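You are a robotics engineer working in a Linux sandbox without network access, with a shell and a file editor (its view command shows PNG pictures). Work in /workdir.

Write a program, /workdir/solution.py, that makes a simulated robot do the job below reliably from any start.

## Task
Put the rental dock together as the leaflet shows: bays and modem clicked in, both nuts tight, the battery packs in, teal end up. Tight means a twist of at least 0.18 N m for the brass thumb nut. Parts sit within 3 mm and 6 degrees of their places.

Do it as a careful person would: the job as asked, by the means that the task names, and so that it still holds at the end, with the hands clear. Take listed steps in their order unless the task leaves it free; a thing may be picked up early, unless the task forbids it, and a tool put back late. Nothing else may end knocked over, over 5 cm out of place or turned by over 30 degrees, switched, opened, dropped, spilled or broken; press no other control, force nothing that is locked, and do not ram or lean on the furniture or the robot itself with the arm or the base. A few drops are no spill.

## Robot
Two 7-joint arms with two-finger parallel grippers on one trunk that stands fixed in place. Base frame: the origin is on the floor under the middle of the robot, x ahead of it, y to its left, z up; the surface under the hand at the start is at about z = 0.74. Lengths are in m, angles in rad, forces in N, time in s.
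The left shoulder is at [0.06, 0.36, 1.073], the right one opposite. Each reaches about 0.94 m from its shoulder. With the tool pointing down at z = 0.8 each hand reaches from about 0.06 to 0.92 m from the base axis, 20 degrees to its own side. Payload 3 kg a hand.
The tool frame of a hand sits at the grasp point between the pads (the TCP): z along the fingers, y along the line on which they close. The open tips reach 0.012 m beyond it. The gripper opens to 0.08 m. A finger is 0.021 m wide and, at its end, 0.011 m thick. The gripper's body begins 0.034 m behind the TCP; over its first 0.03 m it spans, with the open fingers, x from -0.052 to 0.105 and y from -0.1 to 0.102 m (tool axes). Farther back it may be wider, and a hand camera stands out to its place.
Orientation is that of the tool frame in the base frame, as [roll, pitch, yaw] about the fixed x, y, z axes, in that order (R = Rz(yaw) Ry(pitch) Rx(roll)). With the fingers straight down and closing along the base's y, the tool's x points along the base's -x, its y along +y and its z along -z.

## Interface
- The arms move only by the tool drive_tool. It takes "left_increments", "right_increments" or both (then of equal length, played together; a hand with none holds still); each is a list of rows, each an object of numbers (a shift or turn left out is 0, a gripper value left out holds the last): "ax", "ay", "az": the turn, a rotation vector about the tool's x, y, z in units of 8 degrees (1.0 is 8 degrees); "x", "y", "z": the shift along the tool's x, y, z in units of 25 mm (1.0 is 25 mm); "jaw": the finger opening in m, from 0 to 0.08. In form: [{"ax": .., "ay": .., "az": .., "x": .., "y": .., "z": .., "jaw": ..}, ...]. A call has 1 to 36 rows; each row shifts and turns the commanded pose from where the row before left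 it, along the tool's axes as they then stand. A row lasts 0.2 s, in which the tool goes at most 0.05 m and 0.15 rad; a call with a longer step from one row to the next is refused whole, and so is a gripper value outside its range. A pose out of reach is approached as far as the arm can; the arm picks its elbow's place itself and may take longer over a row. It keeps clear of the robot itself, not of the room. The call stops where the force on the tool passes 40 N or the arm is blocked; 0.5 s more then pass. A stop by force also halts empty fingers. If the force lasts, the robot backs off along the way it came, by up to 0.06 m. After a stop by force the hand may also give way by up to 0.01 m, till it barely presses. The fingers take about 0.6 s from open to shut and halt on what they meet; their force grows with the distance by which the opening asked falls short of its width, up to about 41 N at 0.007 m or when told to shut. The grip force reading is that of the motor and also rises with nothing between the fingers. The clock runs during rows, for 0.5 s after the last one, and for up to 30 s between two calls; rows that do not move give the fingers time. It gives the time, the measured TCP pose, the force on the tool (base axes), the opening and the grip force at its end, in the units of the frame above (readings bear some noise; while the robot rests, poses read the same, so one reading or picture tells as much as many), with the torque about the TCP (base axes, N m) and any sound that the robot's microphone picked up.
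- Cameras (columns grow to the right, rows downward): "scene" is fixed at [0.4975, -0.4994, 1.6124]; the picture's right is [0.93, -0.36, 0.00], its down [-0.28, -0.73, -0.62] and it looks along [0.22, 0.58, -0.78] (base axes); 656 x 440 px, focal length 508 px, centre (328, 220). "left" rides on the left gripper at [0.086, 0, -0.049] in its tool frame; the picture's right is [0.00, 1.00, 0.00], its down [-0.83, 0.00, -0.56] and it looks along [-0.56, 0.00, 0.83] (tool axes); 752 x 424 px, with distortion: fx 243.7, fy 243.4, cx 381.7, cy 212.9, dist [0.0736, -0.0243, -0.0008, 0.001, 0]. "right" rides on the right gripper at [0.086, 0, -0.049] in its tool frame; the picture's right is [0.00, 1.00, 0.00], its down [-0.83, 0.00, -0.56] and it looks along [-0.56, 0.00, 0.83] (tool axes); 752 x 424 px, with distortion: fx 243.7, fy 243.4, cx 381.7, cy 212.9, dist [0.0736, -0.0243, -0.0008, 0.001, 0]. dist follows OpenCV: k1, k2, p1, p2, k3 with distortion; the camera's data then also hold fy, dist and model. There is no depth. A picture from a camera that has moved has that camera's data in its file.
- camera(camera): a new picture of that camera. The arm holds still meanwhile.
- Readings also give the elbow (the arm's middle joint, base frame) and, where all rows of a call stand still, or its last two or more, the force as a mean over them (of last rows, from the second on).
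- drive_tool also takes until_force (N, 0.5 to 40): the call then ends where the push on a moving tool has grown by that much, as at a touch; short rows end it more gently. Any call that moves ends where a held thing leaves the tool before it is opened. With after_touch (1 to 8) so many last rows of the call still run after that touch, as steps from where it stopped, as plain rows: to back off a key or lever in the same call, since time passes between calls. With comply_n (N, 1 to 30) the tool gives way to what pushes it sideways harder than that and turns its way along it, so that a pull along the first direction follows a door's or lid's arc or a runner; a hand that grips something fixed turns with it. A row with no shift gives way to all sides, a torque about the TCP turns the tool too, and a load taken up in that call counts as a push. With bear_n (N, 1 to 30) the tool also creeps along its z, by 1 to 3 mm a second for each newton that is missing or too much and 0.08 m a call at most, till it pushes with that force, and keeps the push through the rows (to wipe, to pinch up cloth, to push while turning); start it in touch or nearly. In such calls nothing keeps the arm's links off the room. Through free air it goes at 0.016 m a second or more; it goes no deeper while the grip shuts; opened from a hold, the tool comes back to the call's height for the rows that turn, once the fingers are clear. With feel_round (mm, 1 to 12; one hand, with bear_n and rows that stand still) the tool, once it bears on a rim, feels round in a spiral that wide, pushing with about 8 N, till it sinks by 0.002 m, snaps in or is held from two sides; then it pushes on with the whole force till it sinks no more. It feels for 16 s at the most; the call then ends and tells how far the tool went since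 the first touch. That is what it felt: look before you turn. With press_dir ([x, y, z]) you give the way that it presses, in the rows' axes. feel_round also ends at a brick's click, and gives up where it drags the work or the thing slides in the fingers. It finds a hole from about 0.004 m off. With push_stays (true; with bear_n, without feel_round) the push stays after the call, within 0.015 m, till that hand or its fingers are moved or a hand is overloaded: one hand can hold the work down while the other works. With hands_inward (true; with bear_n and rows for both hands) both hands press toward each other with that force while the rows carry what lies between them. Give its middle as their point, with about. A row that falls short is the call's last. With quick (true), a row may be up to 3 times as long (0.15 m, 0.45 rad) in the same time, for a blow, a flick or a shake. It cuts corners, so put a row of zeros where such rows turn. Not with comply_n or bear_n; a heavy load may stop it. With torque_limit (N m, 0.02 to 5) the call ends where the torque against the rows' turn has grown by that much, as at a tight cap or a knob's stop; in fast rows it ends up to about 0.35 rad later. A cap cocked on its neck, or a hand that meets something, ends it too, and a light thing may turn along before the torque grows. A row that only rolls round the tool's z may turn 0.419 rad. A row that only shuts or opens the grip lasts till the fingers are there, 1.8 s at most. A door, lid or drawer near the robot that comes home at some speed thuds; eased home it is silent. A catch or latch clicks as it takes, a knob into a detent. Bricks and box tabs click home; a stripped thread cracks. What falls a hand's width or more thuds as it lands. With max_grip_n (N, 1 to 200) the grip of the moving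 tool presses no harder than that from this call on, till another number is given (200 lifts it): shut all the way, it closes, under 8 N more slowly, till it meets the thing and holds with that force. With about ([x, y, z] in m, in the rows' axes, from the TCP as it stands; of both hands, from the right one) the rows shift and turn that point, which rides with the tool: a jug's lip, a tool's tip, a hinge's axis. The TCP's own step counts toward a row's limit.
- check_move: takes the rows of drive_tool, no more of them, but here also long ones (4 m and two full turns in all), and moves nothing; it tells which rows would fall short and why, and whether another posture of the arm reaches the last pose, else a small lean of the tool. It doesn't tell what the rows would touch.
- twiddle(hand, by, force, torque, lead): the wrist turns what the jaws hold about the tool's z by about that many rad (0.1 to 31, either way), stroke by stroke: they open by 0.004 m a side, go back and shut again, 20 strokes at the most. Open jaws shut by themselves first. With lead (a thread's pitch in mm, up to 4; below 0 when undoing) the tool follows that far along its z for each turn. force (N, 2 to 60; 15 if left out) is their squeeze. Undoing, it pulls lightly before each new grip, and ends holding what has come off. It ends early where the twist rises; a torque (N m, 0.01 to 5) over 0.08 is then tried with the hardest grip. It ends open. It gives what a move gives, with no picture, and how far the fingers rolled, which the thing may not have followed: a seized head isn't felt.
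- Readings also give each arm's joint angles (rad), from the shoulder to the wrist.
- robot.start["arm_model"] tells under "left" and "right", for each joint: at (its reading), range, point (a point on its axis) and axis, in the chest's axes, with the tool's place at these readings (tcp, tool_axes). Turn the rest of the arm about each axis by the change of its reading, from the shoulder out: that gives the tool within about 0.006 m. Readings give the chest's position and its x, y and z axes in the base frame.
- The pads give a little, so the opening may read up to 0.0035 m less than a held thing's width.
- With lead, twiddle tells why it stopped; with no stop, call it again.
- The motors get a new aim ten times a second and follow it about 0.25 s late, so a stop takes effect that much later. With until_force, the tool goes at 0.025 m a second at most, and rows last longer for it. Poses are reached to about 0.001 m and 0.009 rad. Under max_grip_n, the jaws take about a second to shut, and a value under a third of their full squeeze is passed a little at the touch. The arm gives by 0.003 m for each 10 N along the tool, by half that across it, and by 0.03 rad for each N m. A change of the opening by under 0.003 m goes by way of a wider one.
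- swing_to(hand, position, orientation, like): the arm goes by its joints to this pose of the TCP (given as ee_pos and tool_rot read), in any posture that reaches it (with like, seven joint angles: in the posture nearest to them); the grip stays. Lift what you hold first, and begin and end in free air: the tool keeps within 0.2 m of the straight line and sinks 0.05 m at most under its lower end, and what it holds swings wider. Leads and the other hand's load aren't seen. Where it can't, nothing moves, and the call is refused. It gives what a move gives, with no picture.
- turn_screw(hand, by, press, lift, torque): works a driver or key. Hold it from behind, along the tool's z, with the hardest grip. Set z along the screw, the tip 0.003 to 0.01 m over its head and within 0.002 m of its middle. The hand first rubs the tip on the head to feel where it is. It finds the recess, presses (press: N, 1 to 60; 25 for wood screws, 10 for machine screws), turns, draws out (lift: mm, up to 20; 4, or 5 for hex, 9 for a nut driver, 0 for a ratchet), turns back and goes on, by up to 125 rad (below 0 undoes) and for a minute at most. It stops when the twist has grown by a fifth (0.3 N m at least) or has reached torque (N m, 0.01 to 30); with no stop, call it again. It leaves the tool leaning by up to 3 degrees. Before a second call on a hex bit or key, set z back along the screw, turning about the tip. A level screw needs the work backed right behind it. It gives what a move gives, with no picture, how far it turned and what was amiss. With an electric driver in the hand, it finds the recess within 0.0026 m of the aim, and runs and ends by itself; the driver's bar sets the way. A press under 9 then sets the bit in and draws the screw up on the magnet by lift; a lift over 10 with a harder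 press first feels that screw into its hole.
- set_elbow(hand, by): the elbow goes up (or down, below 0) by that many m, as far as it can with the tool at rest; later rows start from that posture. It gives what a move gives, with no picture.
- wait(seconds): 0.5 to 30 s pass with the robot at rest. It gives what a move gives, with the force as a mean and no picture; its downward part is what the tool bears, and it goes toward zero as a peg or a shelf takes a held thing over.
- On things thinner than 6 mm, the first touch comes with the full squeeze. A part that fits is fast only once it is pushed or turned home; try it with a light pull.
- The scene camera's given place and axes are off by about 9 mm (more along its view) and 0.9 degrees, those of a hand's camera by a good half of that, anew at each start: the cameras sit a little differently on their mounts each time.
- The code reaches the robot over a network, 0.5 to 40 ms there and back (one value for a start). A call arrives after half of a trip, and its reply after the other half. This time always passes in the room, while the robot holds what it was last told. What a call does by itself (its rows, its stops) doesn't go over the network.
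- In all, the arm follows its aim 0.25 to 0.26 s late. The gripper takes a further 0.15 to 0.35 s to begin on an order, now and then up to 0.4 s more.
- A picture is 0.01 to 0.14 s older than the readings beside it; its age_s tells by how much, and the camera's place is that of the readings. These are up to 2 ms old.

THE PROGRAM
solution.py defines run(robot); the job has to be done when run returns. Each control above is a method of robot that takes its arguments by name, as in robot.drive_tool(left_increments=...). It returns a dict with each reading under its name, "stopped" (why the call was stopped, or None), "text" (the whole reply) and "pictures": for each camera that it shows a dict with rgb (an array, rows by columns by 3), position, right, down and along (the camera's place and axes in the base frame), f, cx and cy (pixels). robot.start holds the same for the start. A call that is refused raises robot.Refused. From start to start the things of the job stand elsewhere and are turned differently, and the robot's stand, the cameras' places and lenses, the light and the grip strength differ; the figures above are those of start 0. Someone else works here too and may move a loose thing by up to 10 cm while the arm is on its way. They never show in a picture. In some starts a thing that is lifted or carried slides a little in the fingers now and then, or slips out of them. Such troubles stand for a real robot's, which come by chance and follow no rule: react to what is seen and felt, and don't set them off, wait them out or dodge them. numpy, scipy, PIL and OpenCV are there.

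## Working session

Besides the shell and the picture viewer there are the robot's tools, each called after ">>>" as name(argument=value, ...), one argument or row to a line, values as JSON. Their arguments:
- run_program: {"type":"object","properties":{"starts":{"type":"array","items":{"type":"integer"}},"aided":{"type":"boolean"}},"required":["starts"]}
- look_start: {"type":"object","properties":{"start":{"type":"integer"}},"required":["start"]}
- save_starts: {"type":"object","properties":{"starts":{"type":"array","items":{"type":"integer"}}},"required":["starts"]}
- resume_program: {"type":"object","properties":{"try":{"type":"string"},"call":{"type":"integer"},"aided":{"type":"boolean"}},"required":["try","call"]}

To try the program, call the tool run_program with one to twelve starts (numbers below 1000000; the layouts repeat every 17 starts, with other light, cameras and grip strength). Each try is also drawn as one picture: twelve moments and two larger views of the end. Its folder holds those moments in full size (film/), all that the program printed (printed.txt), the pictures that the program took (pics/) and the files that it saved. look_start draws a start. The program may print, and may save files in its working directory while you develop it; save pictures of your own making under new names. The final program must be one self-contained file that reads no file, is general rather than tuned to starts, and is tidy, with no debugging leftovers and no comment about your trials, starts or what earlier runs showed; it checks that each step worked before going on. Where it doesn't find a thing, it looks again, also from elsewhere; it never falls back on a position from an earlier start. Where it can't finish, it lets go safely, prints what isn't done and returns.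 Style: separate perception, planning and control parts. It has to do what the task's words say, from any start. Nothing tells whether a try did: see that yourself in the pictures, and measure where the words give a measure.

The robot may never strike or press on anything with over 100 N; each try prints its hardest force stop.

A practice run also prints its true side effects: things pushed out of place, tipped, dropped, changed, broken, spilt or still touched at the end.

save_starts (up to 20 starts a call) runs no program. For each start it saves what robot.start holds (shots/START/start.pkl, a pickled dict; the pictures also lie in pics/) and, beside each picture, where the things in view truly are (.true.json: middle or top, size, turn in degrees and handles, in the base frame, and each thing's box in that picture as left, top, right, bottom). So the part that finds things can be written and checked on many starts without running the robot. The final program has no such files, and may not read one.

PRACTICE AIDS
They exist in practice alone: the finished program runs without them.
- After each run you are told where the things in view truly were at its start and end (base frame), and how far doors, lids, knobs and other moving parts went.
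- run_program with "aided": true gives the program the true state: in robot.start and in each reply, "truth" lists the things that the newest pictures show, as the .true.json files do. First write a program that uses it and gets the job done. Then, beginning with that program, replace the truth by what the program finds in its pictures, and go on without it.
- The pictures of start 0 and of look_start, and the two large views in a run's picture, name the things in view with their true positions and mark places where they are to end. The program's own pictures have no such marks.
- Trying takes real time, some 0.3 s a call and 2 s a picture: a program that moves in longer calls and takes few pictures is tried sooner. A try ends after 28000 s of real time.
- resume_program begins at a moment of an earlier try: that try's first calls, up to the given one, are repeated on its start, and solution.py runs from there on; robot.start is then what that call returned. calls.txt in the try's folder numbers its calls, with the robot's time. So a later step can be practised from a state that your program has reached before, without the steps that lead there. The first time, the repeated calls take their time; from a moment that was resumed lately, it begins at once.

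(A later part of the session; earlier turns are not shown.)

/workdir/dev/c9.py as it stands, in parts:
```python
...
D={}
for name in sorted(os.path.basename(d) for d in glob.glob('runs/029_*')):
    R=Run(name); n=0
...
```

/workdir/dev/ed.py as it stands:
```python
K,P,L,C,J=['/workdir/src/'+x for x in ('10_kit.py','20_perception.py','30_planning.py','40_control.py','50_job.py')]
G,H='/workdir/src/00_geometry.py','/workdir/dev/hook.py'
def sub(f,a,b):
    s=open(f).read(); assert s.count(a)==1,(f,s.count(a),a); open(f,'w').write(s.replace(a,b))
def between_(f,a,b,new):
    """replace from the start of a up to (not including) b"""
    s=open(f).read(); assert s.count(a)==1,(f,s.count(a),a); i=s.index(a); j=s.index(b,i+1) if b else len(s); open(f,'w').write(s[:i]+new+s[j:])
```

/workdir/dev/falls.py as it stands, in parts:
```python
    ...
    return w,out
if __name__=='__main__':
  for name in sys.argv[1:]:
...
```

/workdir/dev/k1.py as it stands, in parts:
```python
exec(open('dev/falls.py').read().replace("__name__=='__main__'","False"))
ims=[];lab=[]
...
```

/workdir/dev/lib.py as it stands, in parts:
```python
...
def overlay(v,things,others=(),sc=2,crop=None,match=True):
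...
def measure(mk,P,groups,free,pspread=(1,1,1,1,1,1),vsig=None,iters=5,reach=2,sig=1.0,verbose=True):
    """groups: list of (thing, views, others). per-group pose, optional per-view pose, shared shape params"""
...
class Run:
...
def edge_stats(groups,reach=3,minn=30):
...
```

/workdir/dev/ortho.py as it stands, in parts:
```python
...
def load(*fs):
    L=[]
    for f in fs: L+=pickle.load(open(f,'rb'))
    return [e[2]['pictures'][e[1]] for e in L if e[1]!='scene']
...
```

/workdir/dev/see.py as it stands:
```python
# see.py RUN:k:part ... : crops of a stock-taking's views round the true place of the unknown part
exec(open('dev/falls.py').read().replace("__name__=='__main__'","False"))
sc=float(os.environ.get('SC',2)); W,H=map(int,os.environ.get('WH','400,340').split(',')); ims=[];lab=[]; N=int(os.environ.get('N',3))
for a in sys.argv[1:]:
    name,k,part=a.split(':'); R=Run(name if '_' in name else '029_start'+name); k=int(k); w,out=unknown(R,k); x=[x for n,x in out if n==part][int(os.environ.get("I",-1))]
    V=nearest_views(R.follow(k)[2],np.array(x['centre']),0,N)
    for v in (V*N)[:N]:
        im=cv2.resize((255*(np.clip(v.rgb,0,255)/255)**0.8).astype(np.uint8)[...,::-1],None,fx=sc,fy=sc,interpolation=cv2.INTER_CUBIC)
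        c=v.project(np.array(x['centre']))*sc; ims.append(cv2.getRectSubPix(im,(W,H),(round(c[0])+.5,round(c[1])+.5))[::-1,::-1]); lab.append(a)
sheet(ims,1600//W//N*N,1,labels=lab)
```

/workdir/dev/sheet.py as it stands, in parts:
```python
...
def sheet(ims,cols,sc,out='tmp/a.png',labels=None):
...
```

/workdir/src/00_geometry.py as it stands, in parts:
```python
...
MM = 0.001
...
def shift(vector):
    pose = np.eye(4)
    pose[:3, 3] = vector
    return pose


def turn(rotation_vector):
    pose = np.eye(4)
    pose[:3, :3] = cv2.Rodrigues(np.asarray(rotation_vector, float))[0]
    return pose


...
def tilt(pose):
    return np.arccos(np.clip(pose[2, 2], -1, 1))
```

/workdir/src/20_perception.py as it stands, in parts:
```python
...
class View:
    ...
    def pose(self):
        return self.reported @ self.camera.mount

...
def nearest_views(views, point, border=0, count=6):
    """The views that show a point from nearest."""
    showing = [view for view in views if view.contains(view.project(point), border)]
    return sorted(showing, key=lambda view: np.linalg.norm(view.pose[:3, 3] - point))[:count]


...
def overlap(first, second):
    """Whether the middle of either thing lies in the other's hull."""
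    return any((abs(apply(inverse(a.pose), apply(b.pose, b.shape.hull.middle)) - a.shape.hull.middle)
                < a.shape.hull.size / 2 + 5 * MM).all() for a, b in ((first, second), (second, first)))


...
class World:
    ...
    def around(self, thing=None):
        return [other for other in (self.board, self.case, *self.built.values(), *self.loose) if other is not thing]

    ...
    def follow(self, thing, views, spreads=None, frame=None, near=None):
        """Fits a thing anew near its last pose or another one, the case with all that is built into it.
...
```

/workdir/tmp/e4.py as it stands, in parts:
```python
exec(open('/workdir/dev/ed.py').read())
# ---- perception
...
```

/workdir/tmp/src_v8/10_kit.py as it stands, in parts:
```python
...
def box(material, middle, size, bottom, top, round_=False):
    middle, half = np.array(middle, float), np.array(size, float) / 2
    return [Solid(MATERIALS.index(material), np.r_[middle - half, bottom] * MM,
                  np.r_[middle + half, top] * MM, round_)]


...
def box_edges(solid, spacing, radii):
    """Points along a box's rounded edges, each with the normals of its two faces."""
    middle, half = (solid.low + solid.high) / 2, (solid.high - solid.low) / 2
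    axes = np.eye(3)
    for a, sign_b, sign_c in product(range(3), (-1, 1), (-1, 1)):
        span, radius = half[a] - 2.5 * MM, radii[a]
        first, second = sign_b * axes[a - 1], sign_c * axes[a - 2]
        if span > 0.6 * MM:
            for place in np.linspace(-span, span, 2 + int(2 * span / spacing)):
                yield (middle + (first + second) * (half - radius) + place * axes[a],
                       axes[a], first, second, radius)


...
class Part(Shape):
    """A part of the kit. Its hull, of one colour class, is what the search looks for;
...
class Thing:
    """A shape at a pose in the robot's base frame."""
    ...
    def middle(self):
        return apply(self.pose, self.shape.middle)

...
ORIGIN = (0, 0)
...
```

View /workdir/tmp/a.png

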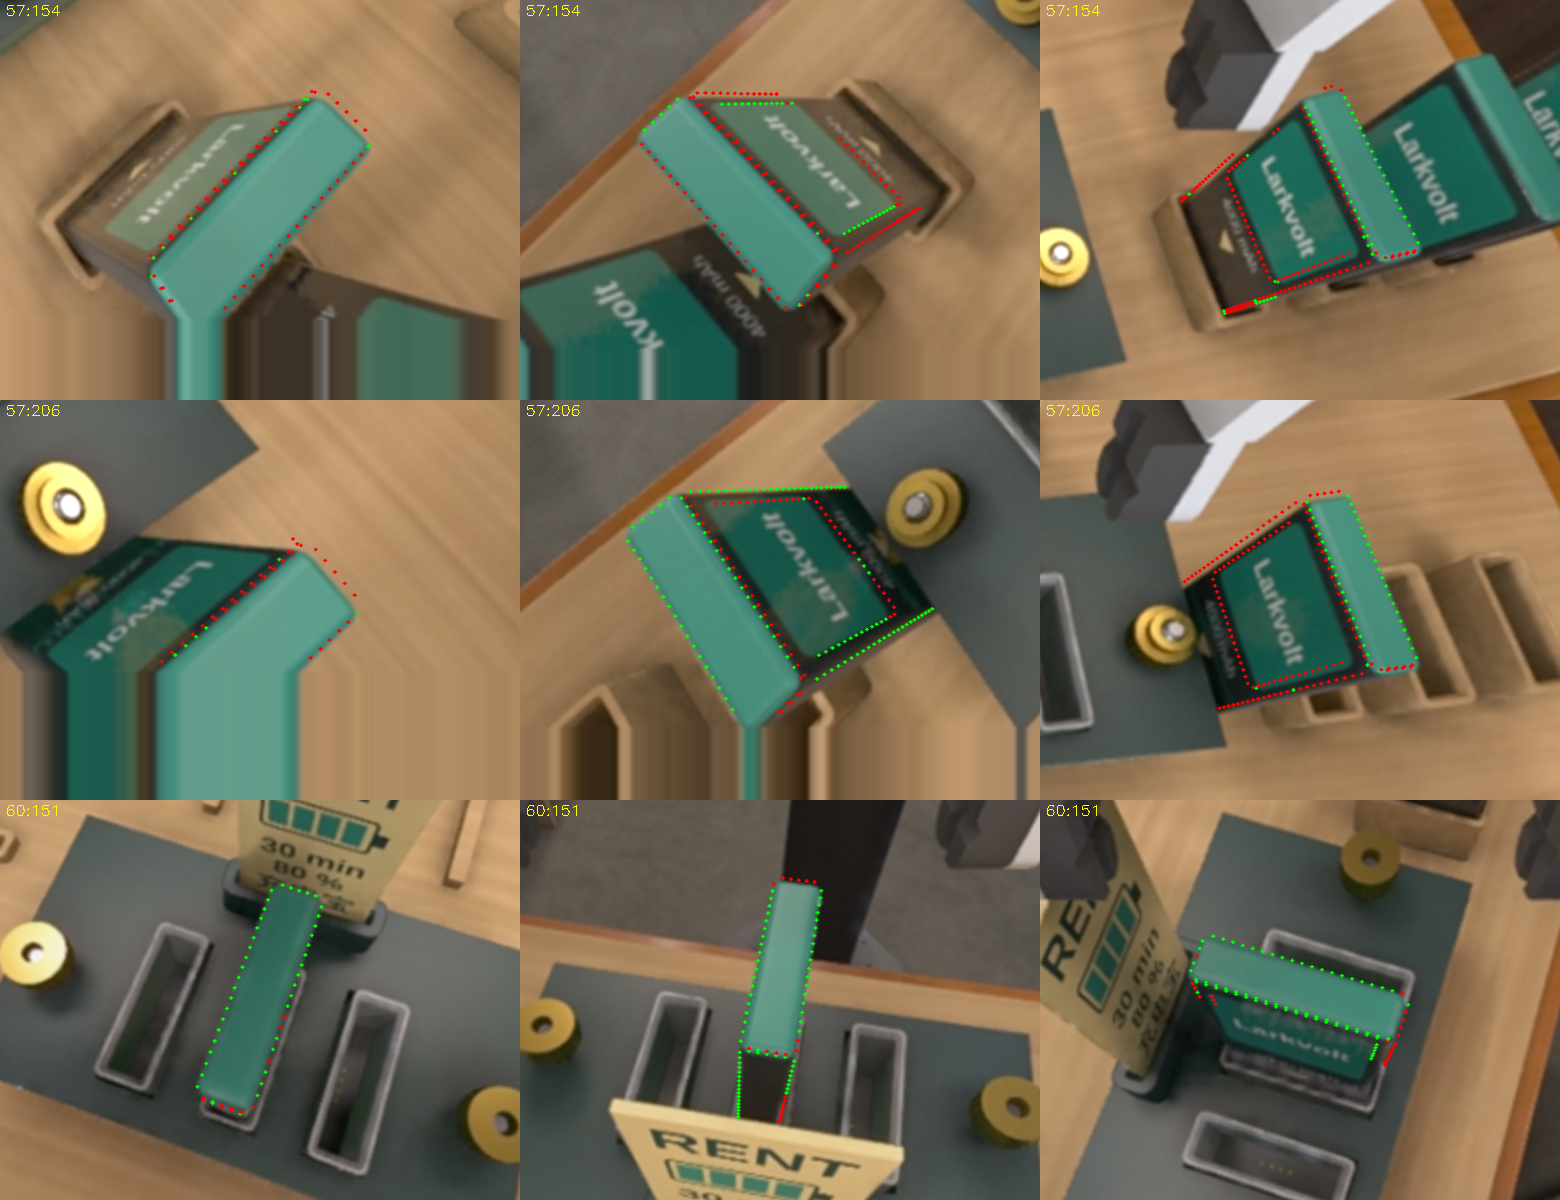

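```bash
cd /workdir && cat > dev/k2.py <<'E'
exec(open('dev/falls.py').read().replace("__name__=='__main__'","False"))
G=[]
for name in sorted(os.path.basename(d) for d in glob.glob('runs/029_*')):
    R=Run(name); seen=set(); n0=len(G)
    for k,c in enumerate(R.d['follows']):
        if 'stock' not in c or len(G)-n0>7: continue
        w,_,V,_c=R.follow(k)
        T={tuple(x['centre']):x for v in V for x in v.truth if x['name'].endswith('pack') and x['tilt']==0}
        cs=[x for v in V for x in v.truth if x['name'].endswith('case')]
        if not cs: continue
        off=(w.case.pose[:3,3]-cs[0]['centre'])*[1,1,0]
        if abs(off).max()>0.002: continue
        ps=[Thing(PACK,shift(np.array(x['centre'])+off)@turn(Z*np.radians(x['yaw']+90))@shift(-PACK.middle)) for x in T.values()]
        for t in ps:
            near=[v for v in nearest_views(V,t.middle,10,5) if np.linalg.norm(v.pose[:3,3]-t.middle)<0.26 and (v.file,tuple(t.middle.round(2))) not in seen]
            if len(near)>1:
                seen|={(v.file,tuple(t.middle.round(2))) for v in near}
                G.append((t,near,[o for o in w.around() if o.shape is not PACK]+[p for p in ps if p is not t]))
print(len(G),sum(len(g[1]) for g in G))
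def mk(P):
    global PACK
    PACK=Part("pack", box("black", ORIGIN, (P['w'], P['t']), 0, P['cap']) + box("teal", ORIGIN, (P['cw'], P['ct']), P['cap'], P['top'])
            + box("teal", ORIGIN, (P['lw'], P['t']+0.1), P['l0'], P['l1']), box("black", ORIGIN, (62, 15), 0, 120), 3, P['r']); return PACK
P=dict(w=61.7,t=14.6,cap=118,cw=61.7,ct=14.6,top=120,lw=52,l0=68,l1=113,r=1.2)
P=measure(mk,P,G,[k for k in P],pspread=(.7,.7,.2,.05,.05,.5),vsig=(.3,.3,.3,.05,.05,.05),iters=5,reach=3,sig=2)
edge_stats(G)
E
export OMP_NUM_THREADS=1; time python dev/k2.py
```

```text
43 127
0 16458 median 0.84 <1px 0.588
1 16371 median 0.344 <1px 0.853
2 16303 median 0.284 <1px 0.875
3 16259 median 0.258 <1px 0.874
4 16192 median 0.266 <1px 0.856
{'w': 59.63, 't': 14.56, 'cap': 118.94, 'cw': 61.16, 'ct': 14.25, 'top': 119.24, 'lw': 52.28, 'l0': 71.87, 'l1': 114.23, 'r': 0.5}
black x y7.3+ z0.0- 1 n 246 found 0.95 ok 0.11 off [1.72 2.5  2.74]
black x y7.3+ z118.9+ 2 n 49 found 1.00 ok 1.00 off [0.07 0.27 0.45]
black y x29.8+ z0.0- 1 n 30 found 0.60 ok 0.03 off [2.7  2.78 3.18]
black z x29.8+ y7.3+ 1 n 5054 found 0.68 ok 0.54 off [-0.42 -0.13  0.44]
black z x29.8+ y7.3+ 2 n 1531 found 0.56 ok 0.27 off [0.09 0.77 1.61]
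teal x y7.1+ z118.9- 1 n 2151 found 0.99 ok 0.94 off [-0.15 -0.02  0.11]
teal x y7.1+ z119.2+ 1 n 2224 found 0.99 ok 0.93 off [-0.15 -0.01  0.14]
teal x y7.1+ z119.2+ 2 n 2088 found 0.99 ok 0.93 off [-0.08  0.01  0.14]
teal x y7.3+ z114.2+ 2 n 34 found 1.00 ok 1.00 off [-0.12 -0.05  0.15]
teal x y7.3+ z71.9- 1 n 1894 found 0.81 ok 0.73 off [-0.07  0.04  0.14]
teal y x30.6+ z118.9- 1 n 317 found 1.00 ok 0.91 off [-0.26 -0.1   0.06]
teal y x30.6+ z119.2+ 1 n 737 found 0.98 ok 0.91 off [-0.08  0.04  0.17]
teal y x30.6+ z119.2+ 2 n 317 found 1.00 ok 0.91 off [-0.16 -0.01  0.11]
teal z x26.1+ y7.3+ 1 n 1647 found 0.85 ok 0.76 off [0.01 0.27 0.48]
teal z x26.1+ y7.3+ 2 n 657 found 0.99 ok 0.99 off [-0.31 -0.17 -0.06]
real	0m35.126s
user	0m30.287s
sys	0m3.876s
```

```bash
cd /workdir && python - <<'E'
s=open('dev/k2.py').read()
s=s.replace("3, P['r']); return","3, (P['r'],P['r'],P['rz'])); return").replace("l0=68,l1=113,r=1.2)","l0=71.8,l1=114,r=1.2,rz=2)").replace("w=61.7,t=14.6,cap","w=61.7,t=14.8,cap")
s=s.replace("P=measure(mk,P,G,[k for k in P],","P=measure(mk,P,G,[k for k in P if k not in ('top',)],").replace("iters=5,reach=3,sig=2","iters=6,reach=2,sig=1")
open('dev/k2.py','w').write(s)
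E
export OMP_NUM_THREADS=1; time python dev/k2.py; SC=4 WH=520,520 N=3 python dev/see.py 57:180:pack 59:352:pack
```

```text
43 127
0 15531 median 0.641 <1px 0.711
1 15596 median 0.304 <1px 0.898
2 15598 median 0.258 <1px 0.914
3 15551 median 0.219 <1px 0.918
4 15542 median 0.224 <1px 0.901
5 15386 median 0.209 <1px 0.898
{'w': 60.19, 't': 14.98, 'cap': 119.77, 'cw': 60.98, 'ct': 14.11, 'lw': 52.89, 'l0': 73.35, 'l1': 115.15, 'r': 0.32, 'rz': 1.77}
black x y7.5+ z0.0+ 1 n 218 found 0.92 ok 0.00 off [2.25 2.61 3.02]
black x y7.5+ z119.8+ 2 n 49 found 1.00 ok 0.98 off [0.21 0.47 0.64]
black z x30.1+ y7.5+ 1 n 5152 found 0.66 ok 0.52 off [-0.36 -0.07  0.41]
black z x30.1+ y7.5+ 2 n 1553 found 0.56 ok 0.24 off [-0.18  0.81  1.64]
teal x y7.1+ z119.8- 1 n 2180 found 0.97 ok 0.93 off [-0.16 -0.03  0.08]
teal x y7.1+ z120.0+ 1 n 2225 found 0.98 ok 0.92 off [-0.13 -0.02  0.14]
teal x y7.1+ z120.0+ 2 n 2137 found 0.97 ok 0.92 off [-0.08  0.02  0.12]
teal x y7.5+ z115.1+ 2 n 34 found 1.00 ok 1.00 off [-0.05  0.02  0.14]
teal x y7.5+ z73.4- 1 n 1893 found 0.79 ok 0.73 off [-0.13 -0.01  0.09]
teal y x30.5+ z119.8- 1 n 317 found 0.90 ok 0.90 off [-0.09  0.02  0.13]
teal y x30.5+ z120.0+ 1 n 738 found 0.92 ok 0.90 off [-0.15 -0.02  0.08]
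teal y x30.5+ z120.0+ 2 n 317 found 0.91 ok 0.90 off [-0.02  0.08  0.2 ]
teal z x26.4+ y7.5+ 1 n 1650 found 0.85 ok 0.75 off [-0.18  0.28  0.5 ]
teal z x26.4+ y7.5+ 2 n 661 found 1.00 ok 1.00 off [-0.27 -0.1  -0.  ]
real	0m36.609s
user	0m32.751s
sys	0m3.647s
```

View /workdir/tmp/a.png

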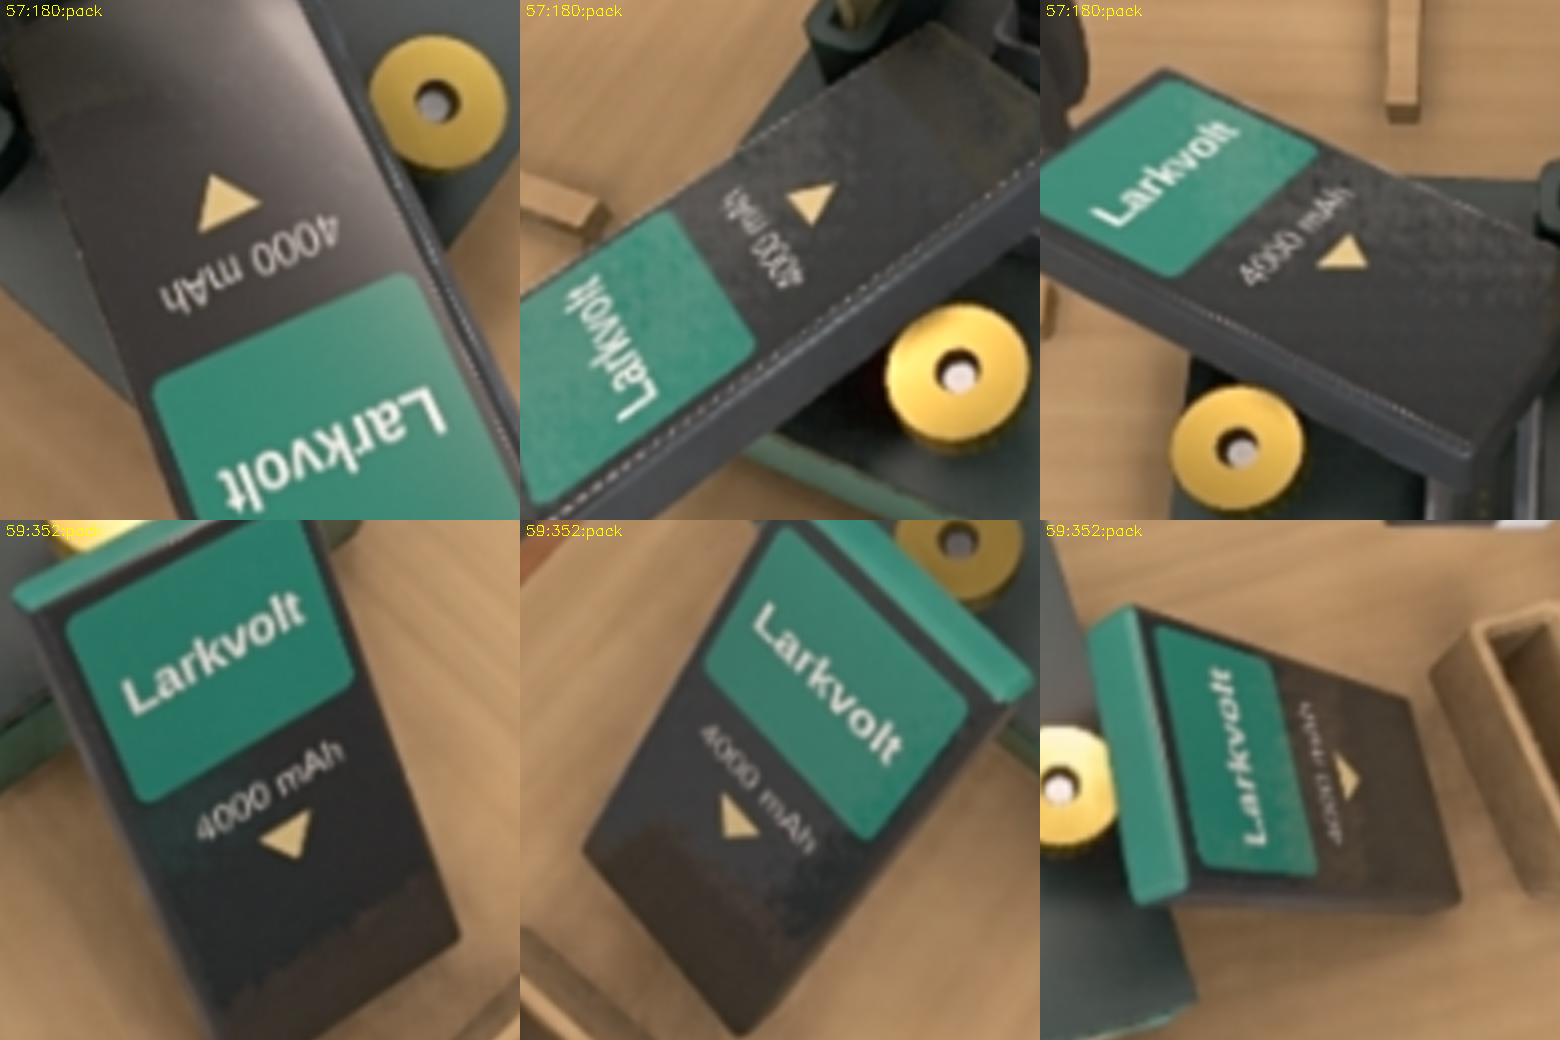

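```bash
cd /workdir && python - <<'E'
s=open('dev/k2.py').read()
s=s.replace("print(len(G),sum","""seen=[]
for r in pickle.load(open('tmp/s2.pkl','rb')):
    for n,rows in r['log']:
        if n=='pack' and rows:
            x=max(rows,key=lambda x:x['merit'])
            if x['err'][0]<4 and tilt(x['pose'])>0.5 and x['raw'][2]==3 and (r['name'],r['k']) not in seen:
                seen.append((r['name'],r['k'])); w,_,V,_c=Run(r['name']).follow(r['k']); t=Thing(PACK,x['pose'])
                G2.append((t,nearest_views(V,t.middle),[o for o in w.around() if not overlap(o,t) or o.shape is not PACK]))
print(seen)
print(len(G),sum""").replace("G=[]\n","G=[];G2=[]\n")
s=s[:s.index("P=dict(w=")]+"""P=dict(w=61.5,t=14.9,cap=119.3,cw=61.2,ct=14.4,top=120,lw=52.5,l0=73,l1=115,r=0.4,rz=1.8)
P2=measure(mk,P,G2,['w','t','lw','l0','l1','cap','rz'],pspread=(2,2,2,2,2,2),vsig=(.2,.2,.2,.05,.05,.05),iters=7,reach=2,sig=1)
edge_stats(G2,minn=15)
P3=measure(mk,P2,G,['lw','l0','l1','cw','ct','cap'],pspread=(.7,.7,.2,.05,.05,.5),vsig=(.3,.3,.3,.05,.05,.05),iters=6,reach=2,sig=1)
edge_stats(G)
ims=[overlay(v,[t],O,2,(520,400)) for t,V,O in G2[:4] for v in V[:3]]
sheet(ims,3,1)
"""
open('dev/k2.py','w').write(s)
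E
export OMP_NUM_THREADS=1; time python dev/k2.py
```

```text
Traceback (most recent call last):
  File "/workdir/dev/k2.py", line 26, in <module>
    G2.append((t,nearest_views(V,t.middle),[o for o in w.around() if not overlap(o,t) or o.shape is not PACK]))
                                                                         ~~~~~~~^^^^^
  File "/workdir/src/20_perception.py", line 488, in overlap
    return any((abs(apply(inverse(a.pose), apply(b.pose, b.shape.hull.middle)) - a.shape.hull.middle)
  File "/workdir/src/20_perception.py", line 488, in <genexpr>
    return any((abs(apply(inverse(a.pose), apply(b.pose, b.shape.hull.middle)) - a.shape.hull.middle)
                                                                                 ^^^^^^^^^^^^
AttributeError: 'Shape' object has no attribute 'hull'

real	0m28.839s
user	0m23.405s
sys	0m4.849s
```

View /workdir/tmp/a.png

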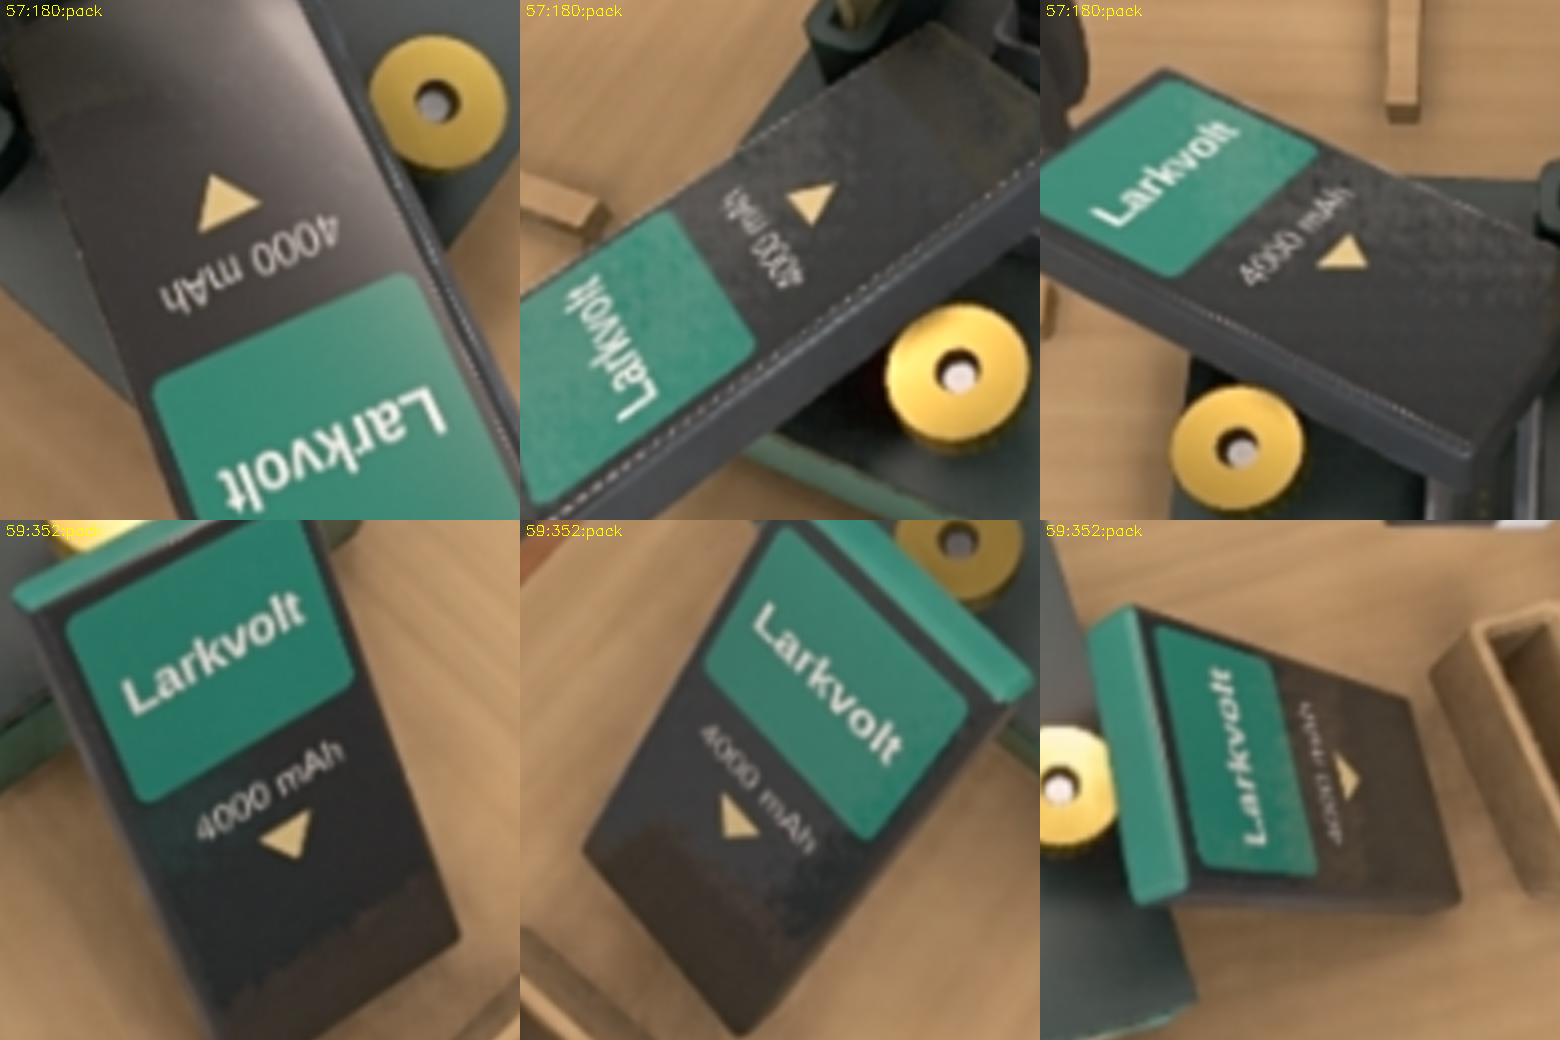

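```bash
cd /workdir && sed -i 's/if not overlap(o,t) or o.shape is not PACK/if o.shape is not PACK or not overlap(o,t)/; s/r=0.4,rz=1.8)/r=0.4,rz=0.4)/; s/,.cap.,.rz.\],pspread=(2/,"cap"],pspread=(2/' dev/k2.py && export OMP_NUM_THREADS=1; time python dev/k2.py
```

```text
[('029_start57', 197), ('029_start57', 206), ('029_start57', 292), ('029_start57', 295), ('029_start58', 156), ('029_start59', 352), ('029_start59', 385), ('029_start59', 396)]
43 127
0 3606 median 0.613 <1px 0.656
1 3978 median 0.392 <1px 0.799
2 4088 median 0.299 <1px 0.838
3 4135 median 0.275 <1px 0.855
4 4145 median 0.244 <1px 0.883
5 4143 median 0.235 <1px 0.888
6 4137 median 0.228 <1px 0.895
{'w': 61.23, 't': 13.46, 'lw': 52.34, 'l0': 71.83, 'l1': 114.55, 'cap': 119.27}
black x y6.7+ z0.0+ 1 n 264 found 0.80 ok 0.72 off [-0.27 -0.01  0.56]
black x y6.7+ z0.0+ 2 n 126 found 0.98 ok 0.60 off [-0.49  0.26  1.25]
black x y6.7+ z119.3+ 1 n 253 found 0.97 ok 0.96 off [-0.21 -0.02  0.16]
black x y6.7+ z119.3+ 2 n 140 found 1.00 ok 0.89 off [-0.21  0.03  0.12]
black y x30.6+ z0.0+ 1 n 51 found 0.71 ok 0.59 off [-0.4  -0.07  0.18]
black y x30.6+ z0.0+ 2 n 17 found 0.71 ok 0.29 off [-1.93  0.03  1.22]
black y x30.6+ z119.3+ 1 n 33 found 0.97 ok 0.82 off [-0.44 -0.15  0.07]
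black z x30.6+ y6.7+ 1 n 1517 found 0.83 ok 0.69 off [-0.35 -0.11  0.07]
black z x30.6+ y6.7+ 2 n 529 found 0.86 ok 0.47 off [-0.    0.63  1.49]
teal x y6.8+ z114.6+ 1 n 215 found 0.92 ok 0.89 off [-0.11  0.12  0.29]
teal x y6.8+ z114.6+ 2 n 116 found 1.00 ok 1.00 off [-0.12  0.    0.08]
teal x y6.8+ z71.8- 1 n 146 found 0.97 ok 0.97 off [-0.06  0.03  0.14]
teal x y6.8+ z71.8- 2 n 136 found 1.00 ok 1.00 off [-0.26  0.03  0.33]
teal x y7.2+ z119.3- 1 n 200 found 0.94 ok 0.94 off [-0.25 -0.14  0.04]
teal x y7.2+ z120.0+ 1 n 214 found 0.90 ok 0.85 off [-0.3  -0.11  0.08]
teal x y7.2+ z120.0+ 2 n 60 found 1.00 ok 1.00 off [-0.01  0.05  0.09]
teal y x30.6+ z119.3- 1 n 35 found 1.00 ok 1.00 off [-0.33 -0.23 -0.16]
teal y x30.6+ z120.0+ 1 n 60 found 0.95 ok 0.95 off [-0.15 -0.06  0.1 ]
teal y x30.6+ z120.0+ 2 n 35 found 1.00 ok 1.00 off [-0.18 -0.04  0.04]
teal z x26.2+ y6.8+ 1 n 361 found 1.00 ok 0.94 off [-0.03  0.26  0.5 ]
teal z x26.2+ y6.8+ 2 n 204 found 1.00 ok 1.00 off [-0.51 -0.28 -0.05]
0 15521 median 0.623 <1px 0.728
1 15742 median 0.378 <1px 0.865
2 15766 median 0.323 <1px 0.877
3 15766 median 0.287 <1px 0.883
4 15728 median 0.294 <1px 0.868
5 15663 median 0.295 <1px 0.875
{'lw': 52.5, 'l0': 71.75, 'l1': 114.67, 'cw': 61.16, 'ct': 14.14, 'cap': 119.69}
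black x y6.7+ z0.0+ 1 n 275 found 0.63 ok 0.00 off [2.68 2.98 3.43]
black x y6.7+ z119.7+ 2 n 49 found 1.00 ok 0.96 off [-0.5  -0.3  -0.04]
black z x30.6+ y6.7+ 1 n 5157 found 0.69 ok 0.48 off [-0.79 -0.44  0.1 ]
black z x30.6+ y6.7+ 2 n 1541 found 0.58 ok 0.30 off [0.1  0.86 1.66]
teal x y6.8+ z114.7+ 2 n 34 found 1.00 ok 1.00 off [-0.1  -0.04  0.13]
teal x y6.8+ z71.7- 1 n 1892 found 0.81 ok 0.72 off [-0.13  0.08  0.28]
teal x y7.1+ z119.7- 1 n 2198 found 0.99 ok 0.94 off [-0.15 -0.05  0.08]
teal x y7.1+ z120.0+ 1 n 2225 found 0.98 ok 0.92 off [-0.12  0.01  0.17]
teal x y7.1+ z120.0+ 2 n 2134 found 0.99 ok 0.92 off [-0.06  0.03  0.17]
teal y x30.6+ z119.7- 1 n 318 found 0.95 ok 0.90 off [-0.09  0.05  0.24]
teal y x30.6+ z120.0+ 1 n 738 found 0.97 ok 0.88 off [-0.36 -0.1   0.02]
teal y x30.6+ z120.0+ 2 n 318 found 0.95 ok 0.90 off [-0.02  0.14  0.31]
teal z x26.2+ y6.8+ 1 n 1656 found 0.86 ok 0.76 off [-0.    0.36  0.57]
teal z x26.2+ y6.8+ 2 n 657 found 0.99 ok 0.97 off [-0.51 -0.36 -0.22]
real	0m45.039s
user	0m34.105s
sys	0m10.084s
```

```bash
cd /workdir && cat > tmp/e5.py <<'E'
exec(open('/workdir/dev/ed.py').read())
sub(K,'''    """Points along a box's rounded edges, each with the normals of its two faces."""
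    middle, half = (solid.low + solid.high) / 2, (solid.high - solid.low) / 2
    axes = np.eye(3)
''','''    """Points along a box's rounded edges, each with the normals of its two faces. Print has sharp edges."""
    middle, half = (solid.low + solid.high) / 2, (solid.high - solid.low) / 2
    axes, radii = np.eye(3), radii * (half[1] > 0.2 * MM)
''')
s=open('dev/k2.py').read()
s=s.replace("""+ box("teal", ORIGIN, (P['lw'], P['t']+0.1), P['l0'], P['l1'])""","""+ [b for f in (-1,1) for b in box("teal", (0,f*P['t']/2), (P['lw'], 0.1), P['l0'], P['l1'])]""").replace("r=0.4,rz=0.4)","r=0.5,rz=2.5)").replace("w=61.5,t=14.9","w=61.8,t=14.8").replace("l0=73,l1=115","l0=72,l1=114.6")
s=s.replace("P2=measure(mk,P,G2,['w','t','lw','l0','l1',\"cap\"]","P2=measure(mk,P,G2,['w','t','lw','l0','l1','cap','rz']").replace("['lw','l0','l1','cw','ct','cap']","['lw','l0','l1','cw','ct','cap','w','t','rz']")
open('dev/k2.py','w').write(s)
E
python tmp/e5.py; export OMP_NUM_THREADS=1; time python dev/k2.py
```

```text
[('029_start57', 197), ('029_start57', 206), ('029_start57', 292), ('029_start57', 295), ('029_start58', 156), ('029_start59', 352), ('029_start59', 385), ('029_start59', 396)]
43 127
0 4155 median 0.642 <1px 0.651
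1 4546 median 0.29 <1px 0.818
2 4600 median 0.244 <1px 0.845
3 4693 median 0.227 <1px 0.853
4 4709 median 0.203 <1px 0.874
5 4706 median 0.19 <1px 0.898
6 4662 median 0.175 <1px 0.898
{'w': 61.68, 't': 13.76, 'lw': 52.0, 'l0': 72.13, 'l1': 114.43, 'cap': 119.24, 'rz': 1.65}
black x y6.9+ z0.0- 1 n 266 found 0.79 ok 0.72 off [-0.32 -0.1   0.4 ]
black x y6.9+ z0.0- 2 n 127 found 1.00 ok 0.57 off [-1.01  0.29  0.91]
black x y6.9+ z119.2+ 1 n 253 found 1.00 ok 0.99 off [-0.14 -0.01  0.11]
black x y6.9+ z119.2+ 2 n 140 found 1.00 ok 0.89 off [-0.19  0.09  0.18]
black y x30.8+ z0.0- 1 n 50 found 0.70 ok 0.56 off [-0.52 -0.23 -0.05]
black y x30.8+ z0.0- 2 n 18 found 0.78 ok 0.33 off [-1.99 -0.35  0.81]
black y x30.8+ z119.2+ 1 n 33 found 0.91 ok 0.76 off [-0.58 -0.29 -0.07]
black z x30.8+ y6.9+ 1 n 1521 found 0.83 ok 0.68 off [-0.29 -0.09  0.06]
black z x30.8+ y6.9+ 2 n 533 found 0.85 ok 0.42 off [0.08 0.93 1.6 ]
teal x y6.8- z114.4+ 1 n 161 found 1.00 ok 1.00 off [-0.11 -0.03  0.07]
teal x y6.8- z72.1- 1 n 204 found 1.00 ok 1.00 off [-0.24 -0.08  0.04]
teal x y6.9+ z114.4+ 1 n 214 found 0.95 ok 0.90 off [-0.16  0.03  0.15]
teal x y6.9+ z114.4+ 2 n 115 found 1.00 ok 1.00 off [-0.02  0.06  0.15]
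teal x y6.9+ z72.1- 1 n 146 found 0.97 ok 0.97 off [-0.01  0.06  0.13]
teal x y6.9+ z72.1- 2 n 136 found 1.00 ok 1.00 off [-0.04  0.06  0.16]
teal x y7.2+ z119.2- 1 n 200 found 0.96 ok 0.96 off [-0.25 -0.05  0.27]
teal x y7.2+ z120.0+ 1 n 200 found 0.89 ok 0.86 off [-0.24 -0.11  0.07]
teal x y7.2+ z120.0+ 2 n 60 found 1.00 ok 1.00 off [-0.05 -0.01  0.05]
teal y x30.6+ z119.2- 1 n 36 found 0.97 ok 0.97 off [-0.22 -0.07  0.02]
teal y x30.6+ z120.0+ 1 n 60 found 0.95 ok 0.95 off [-0.26 -0.15 -0.03]
teal y x30.6+ z120.0+ 2 n 35 found 1.00 ok 1.00 off [-0.02  0.1   0.22]
teal z x26.0+ y6.8- 1 n 207 found 1.00 ok 1.00 off [-0.26 -0.1   0.01]
teal z x26.0+ y6.9+ 1 n 365 found 1.00 ok 0.95 off [0.02 0.17 0.35]
teal z x26.0+ y6.9+ 2 n 207 found 1.00 ok 1.00 off [-0.22 -0.08  0.03]
0 17440 median 0.579 <1px 0.752
1 17605 median 0.213 <1px 0.932
2 17641 median 0.161 <1px 0.925
3 17618 median 0.143 <1px 0.926
4 17510 median 0.146 <1px 0.913
5 17365 median 0.141 <1px 0.913
{'lw': 51.93, 'l0': 73.42, 'l1': 115.05, 'cw': 61.06, 'ct': 14.2, 'cap': 119.67, 'w': 61.6, 't': 14.92, 'rz': 3.27}
black x y7.5+ z0.0- 1 n 219 found 0.91 ok 0.00 off [2.15 2.53 3.07]
black x y7.5+ z119.7+ 2 n 49 found 1.00 ok 0.96 off [0.24 0.58 0.71]
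black z x30.8+ y7.5+ 1 n 5183 found 0.67 ok 0.52 off [-0.15  0.01  0.23]
black z x30.8+ y7.5+ 2 n 1571 found 0.57 ok 0.26 off [-0.    0.96  1.61]
teal x y7.1+ z119.7- 1 n 2194 found 0.97 ok 0.92 off [-0.16 -0.03  0.09]
teal x y7.1+ z120.0+ 1 n 2225 found 0.97 ok 0.93 off [-0.14 -0.03  0.12]
teal x y7.1+ z120.0+ 2 n 2141 found 0.97 ok 0.92 off [-0.07  0.03  0.15]
teal x y7.4- z115.0+ 1 n 1654 found 0.73 ok 0.71 off [-0.16 -0.03  0.07]
teal x y7.5+ z115.0+ 2 n 34 found 1.00 ok 1.00 off [-0.05 -0.    0.1 ]
teal x y7.5+ z73.4- 1 n 1891 found 0.80 ok 0.73 off [-0.09 -0.    0.08]
teal y x30.5+ z119.7- 1 n 317 found 0.90 ok 0.90 off [-0.15 -0.03  0.1 ]
teal y x30.5+ z120.0+ 1 n 738 found 0.93 ok 0.88 off [-0.13  0.01  0.12]
teal y x30.5+ z120.0+ 2 n 317 found 0.91 ok 0.90 off [-0.04  0.06  0.18]
teal z x26.0+ y7.4- 1 n 764 found 0.94 ok 0.93 off [-0.07  0.    0.07]
teal z x26.0+ y7.5+ 1 n 1640 found 0.84 ok 0.76 off [-0.12 -0.02  0.09]
teal z x26.0+ y7.5+ 2 n 653 found 0.99 ok 0.99 off [-0.02  0.05  0.12]
real	0m47.567s
user	0m38.004s
sys	0m8.168s
```

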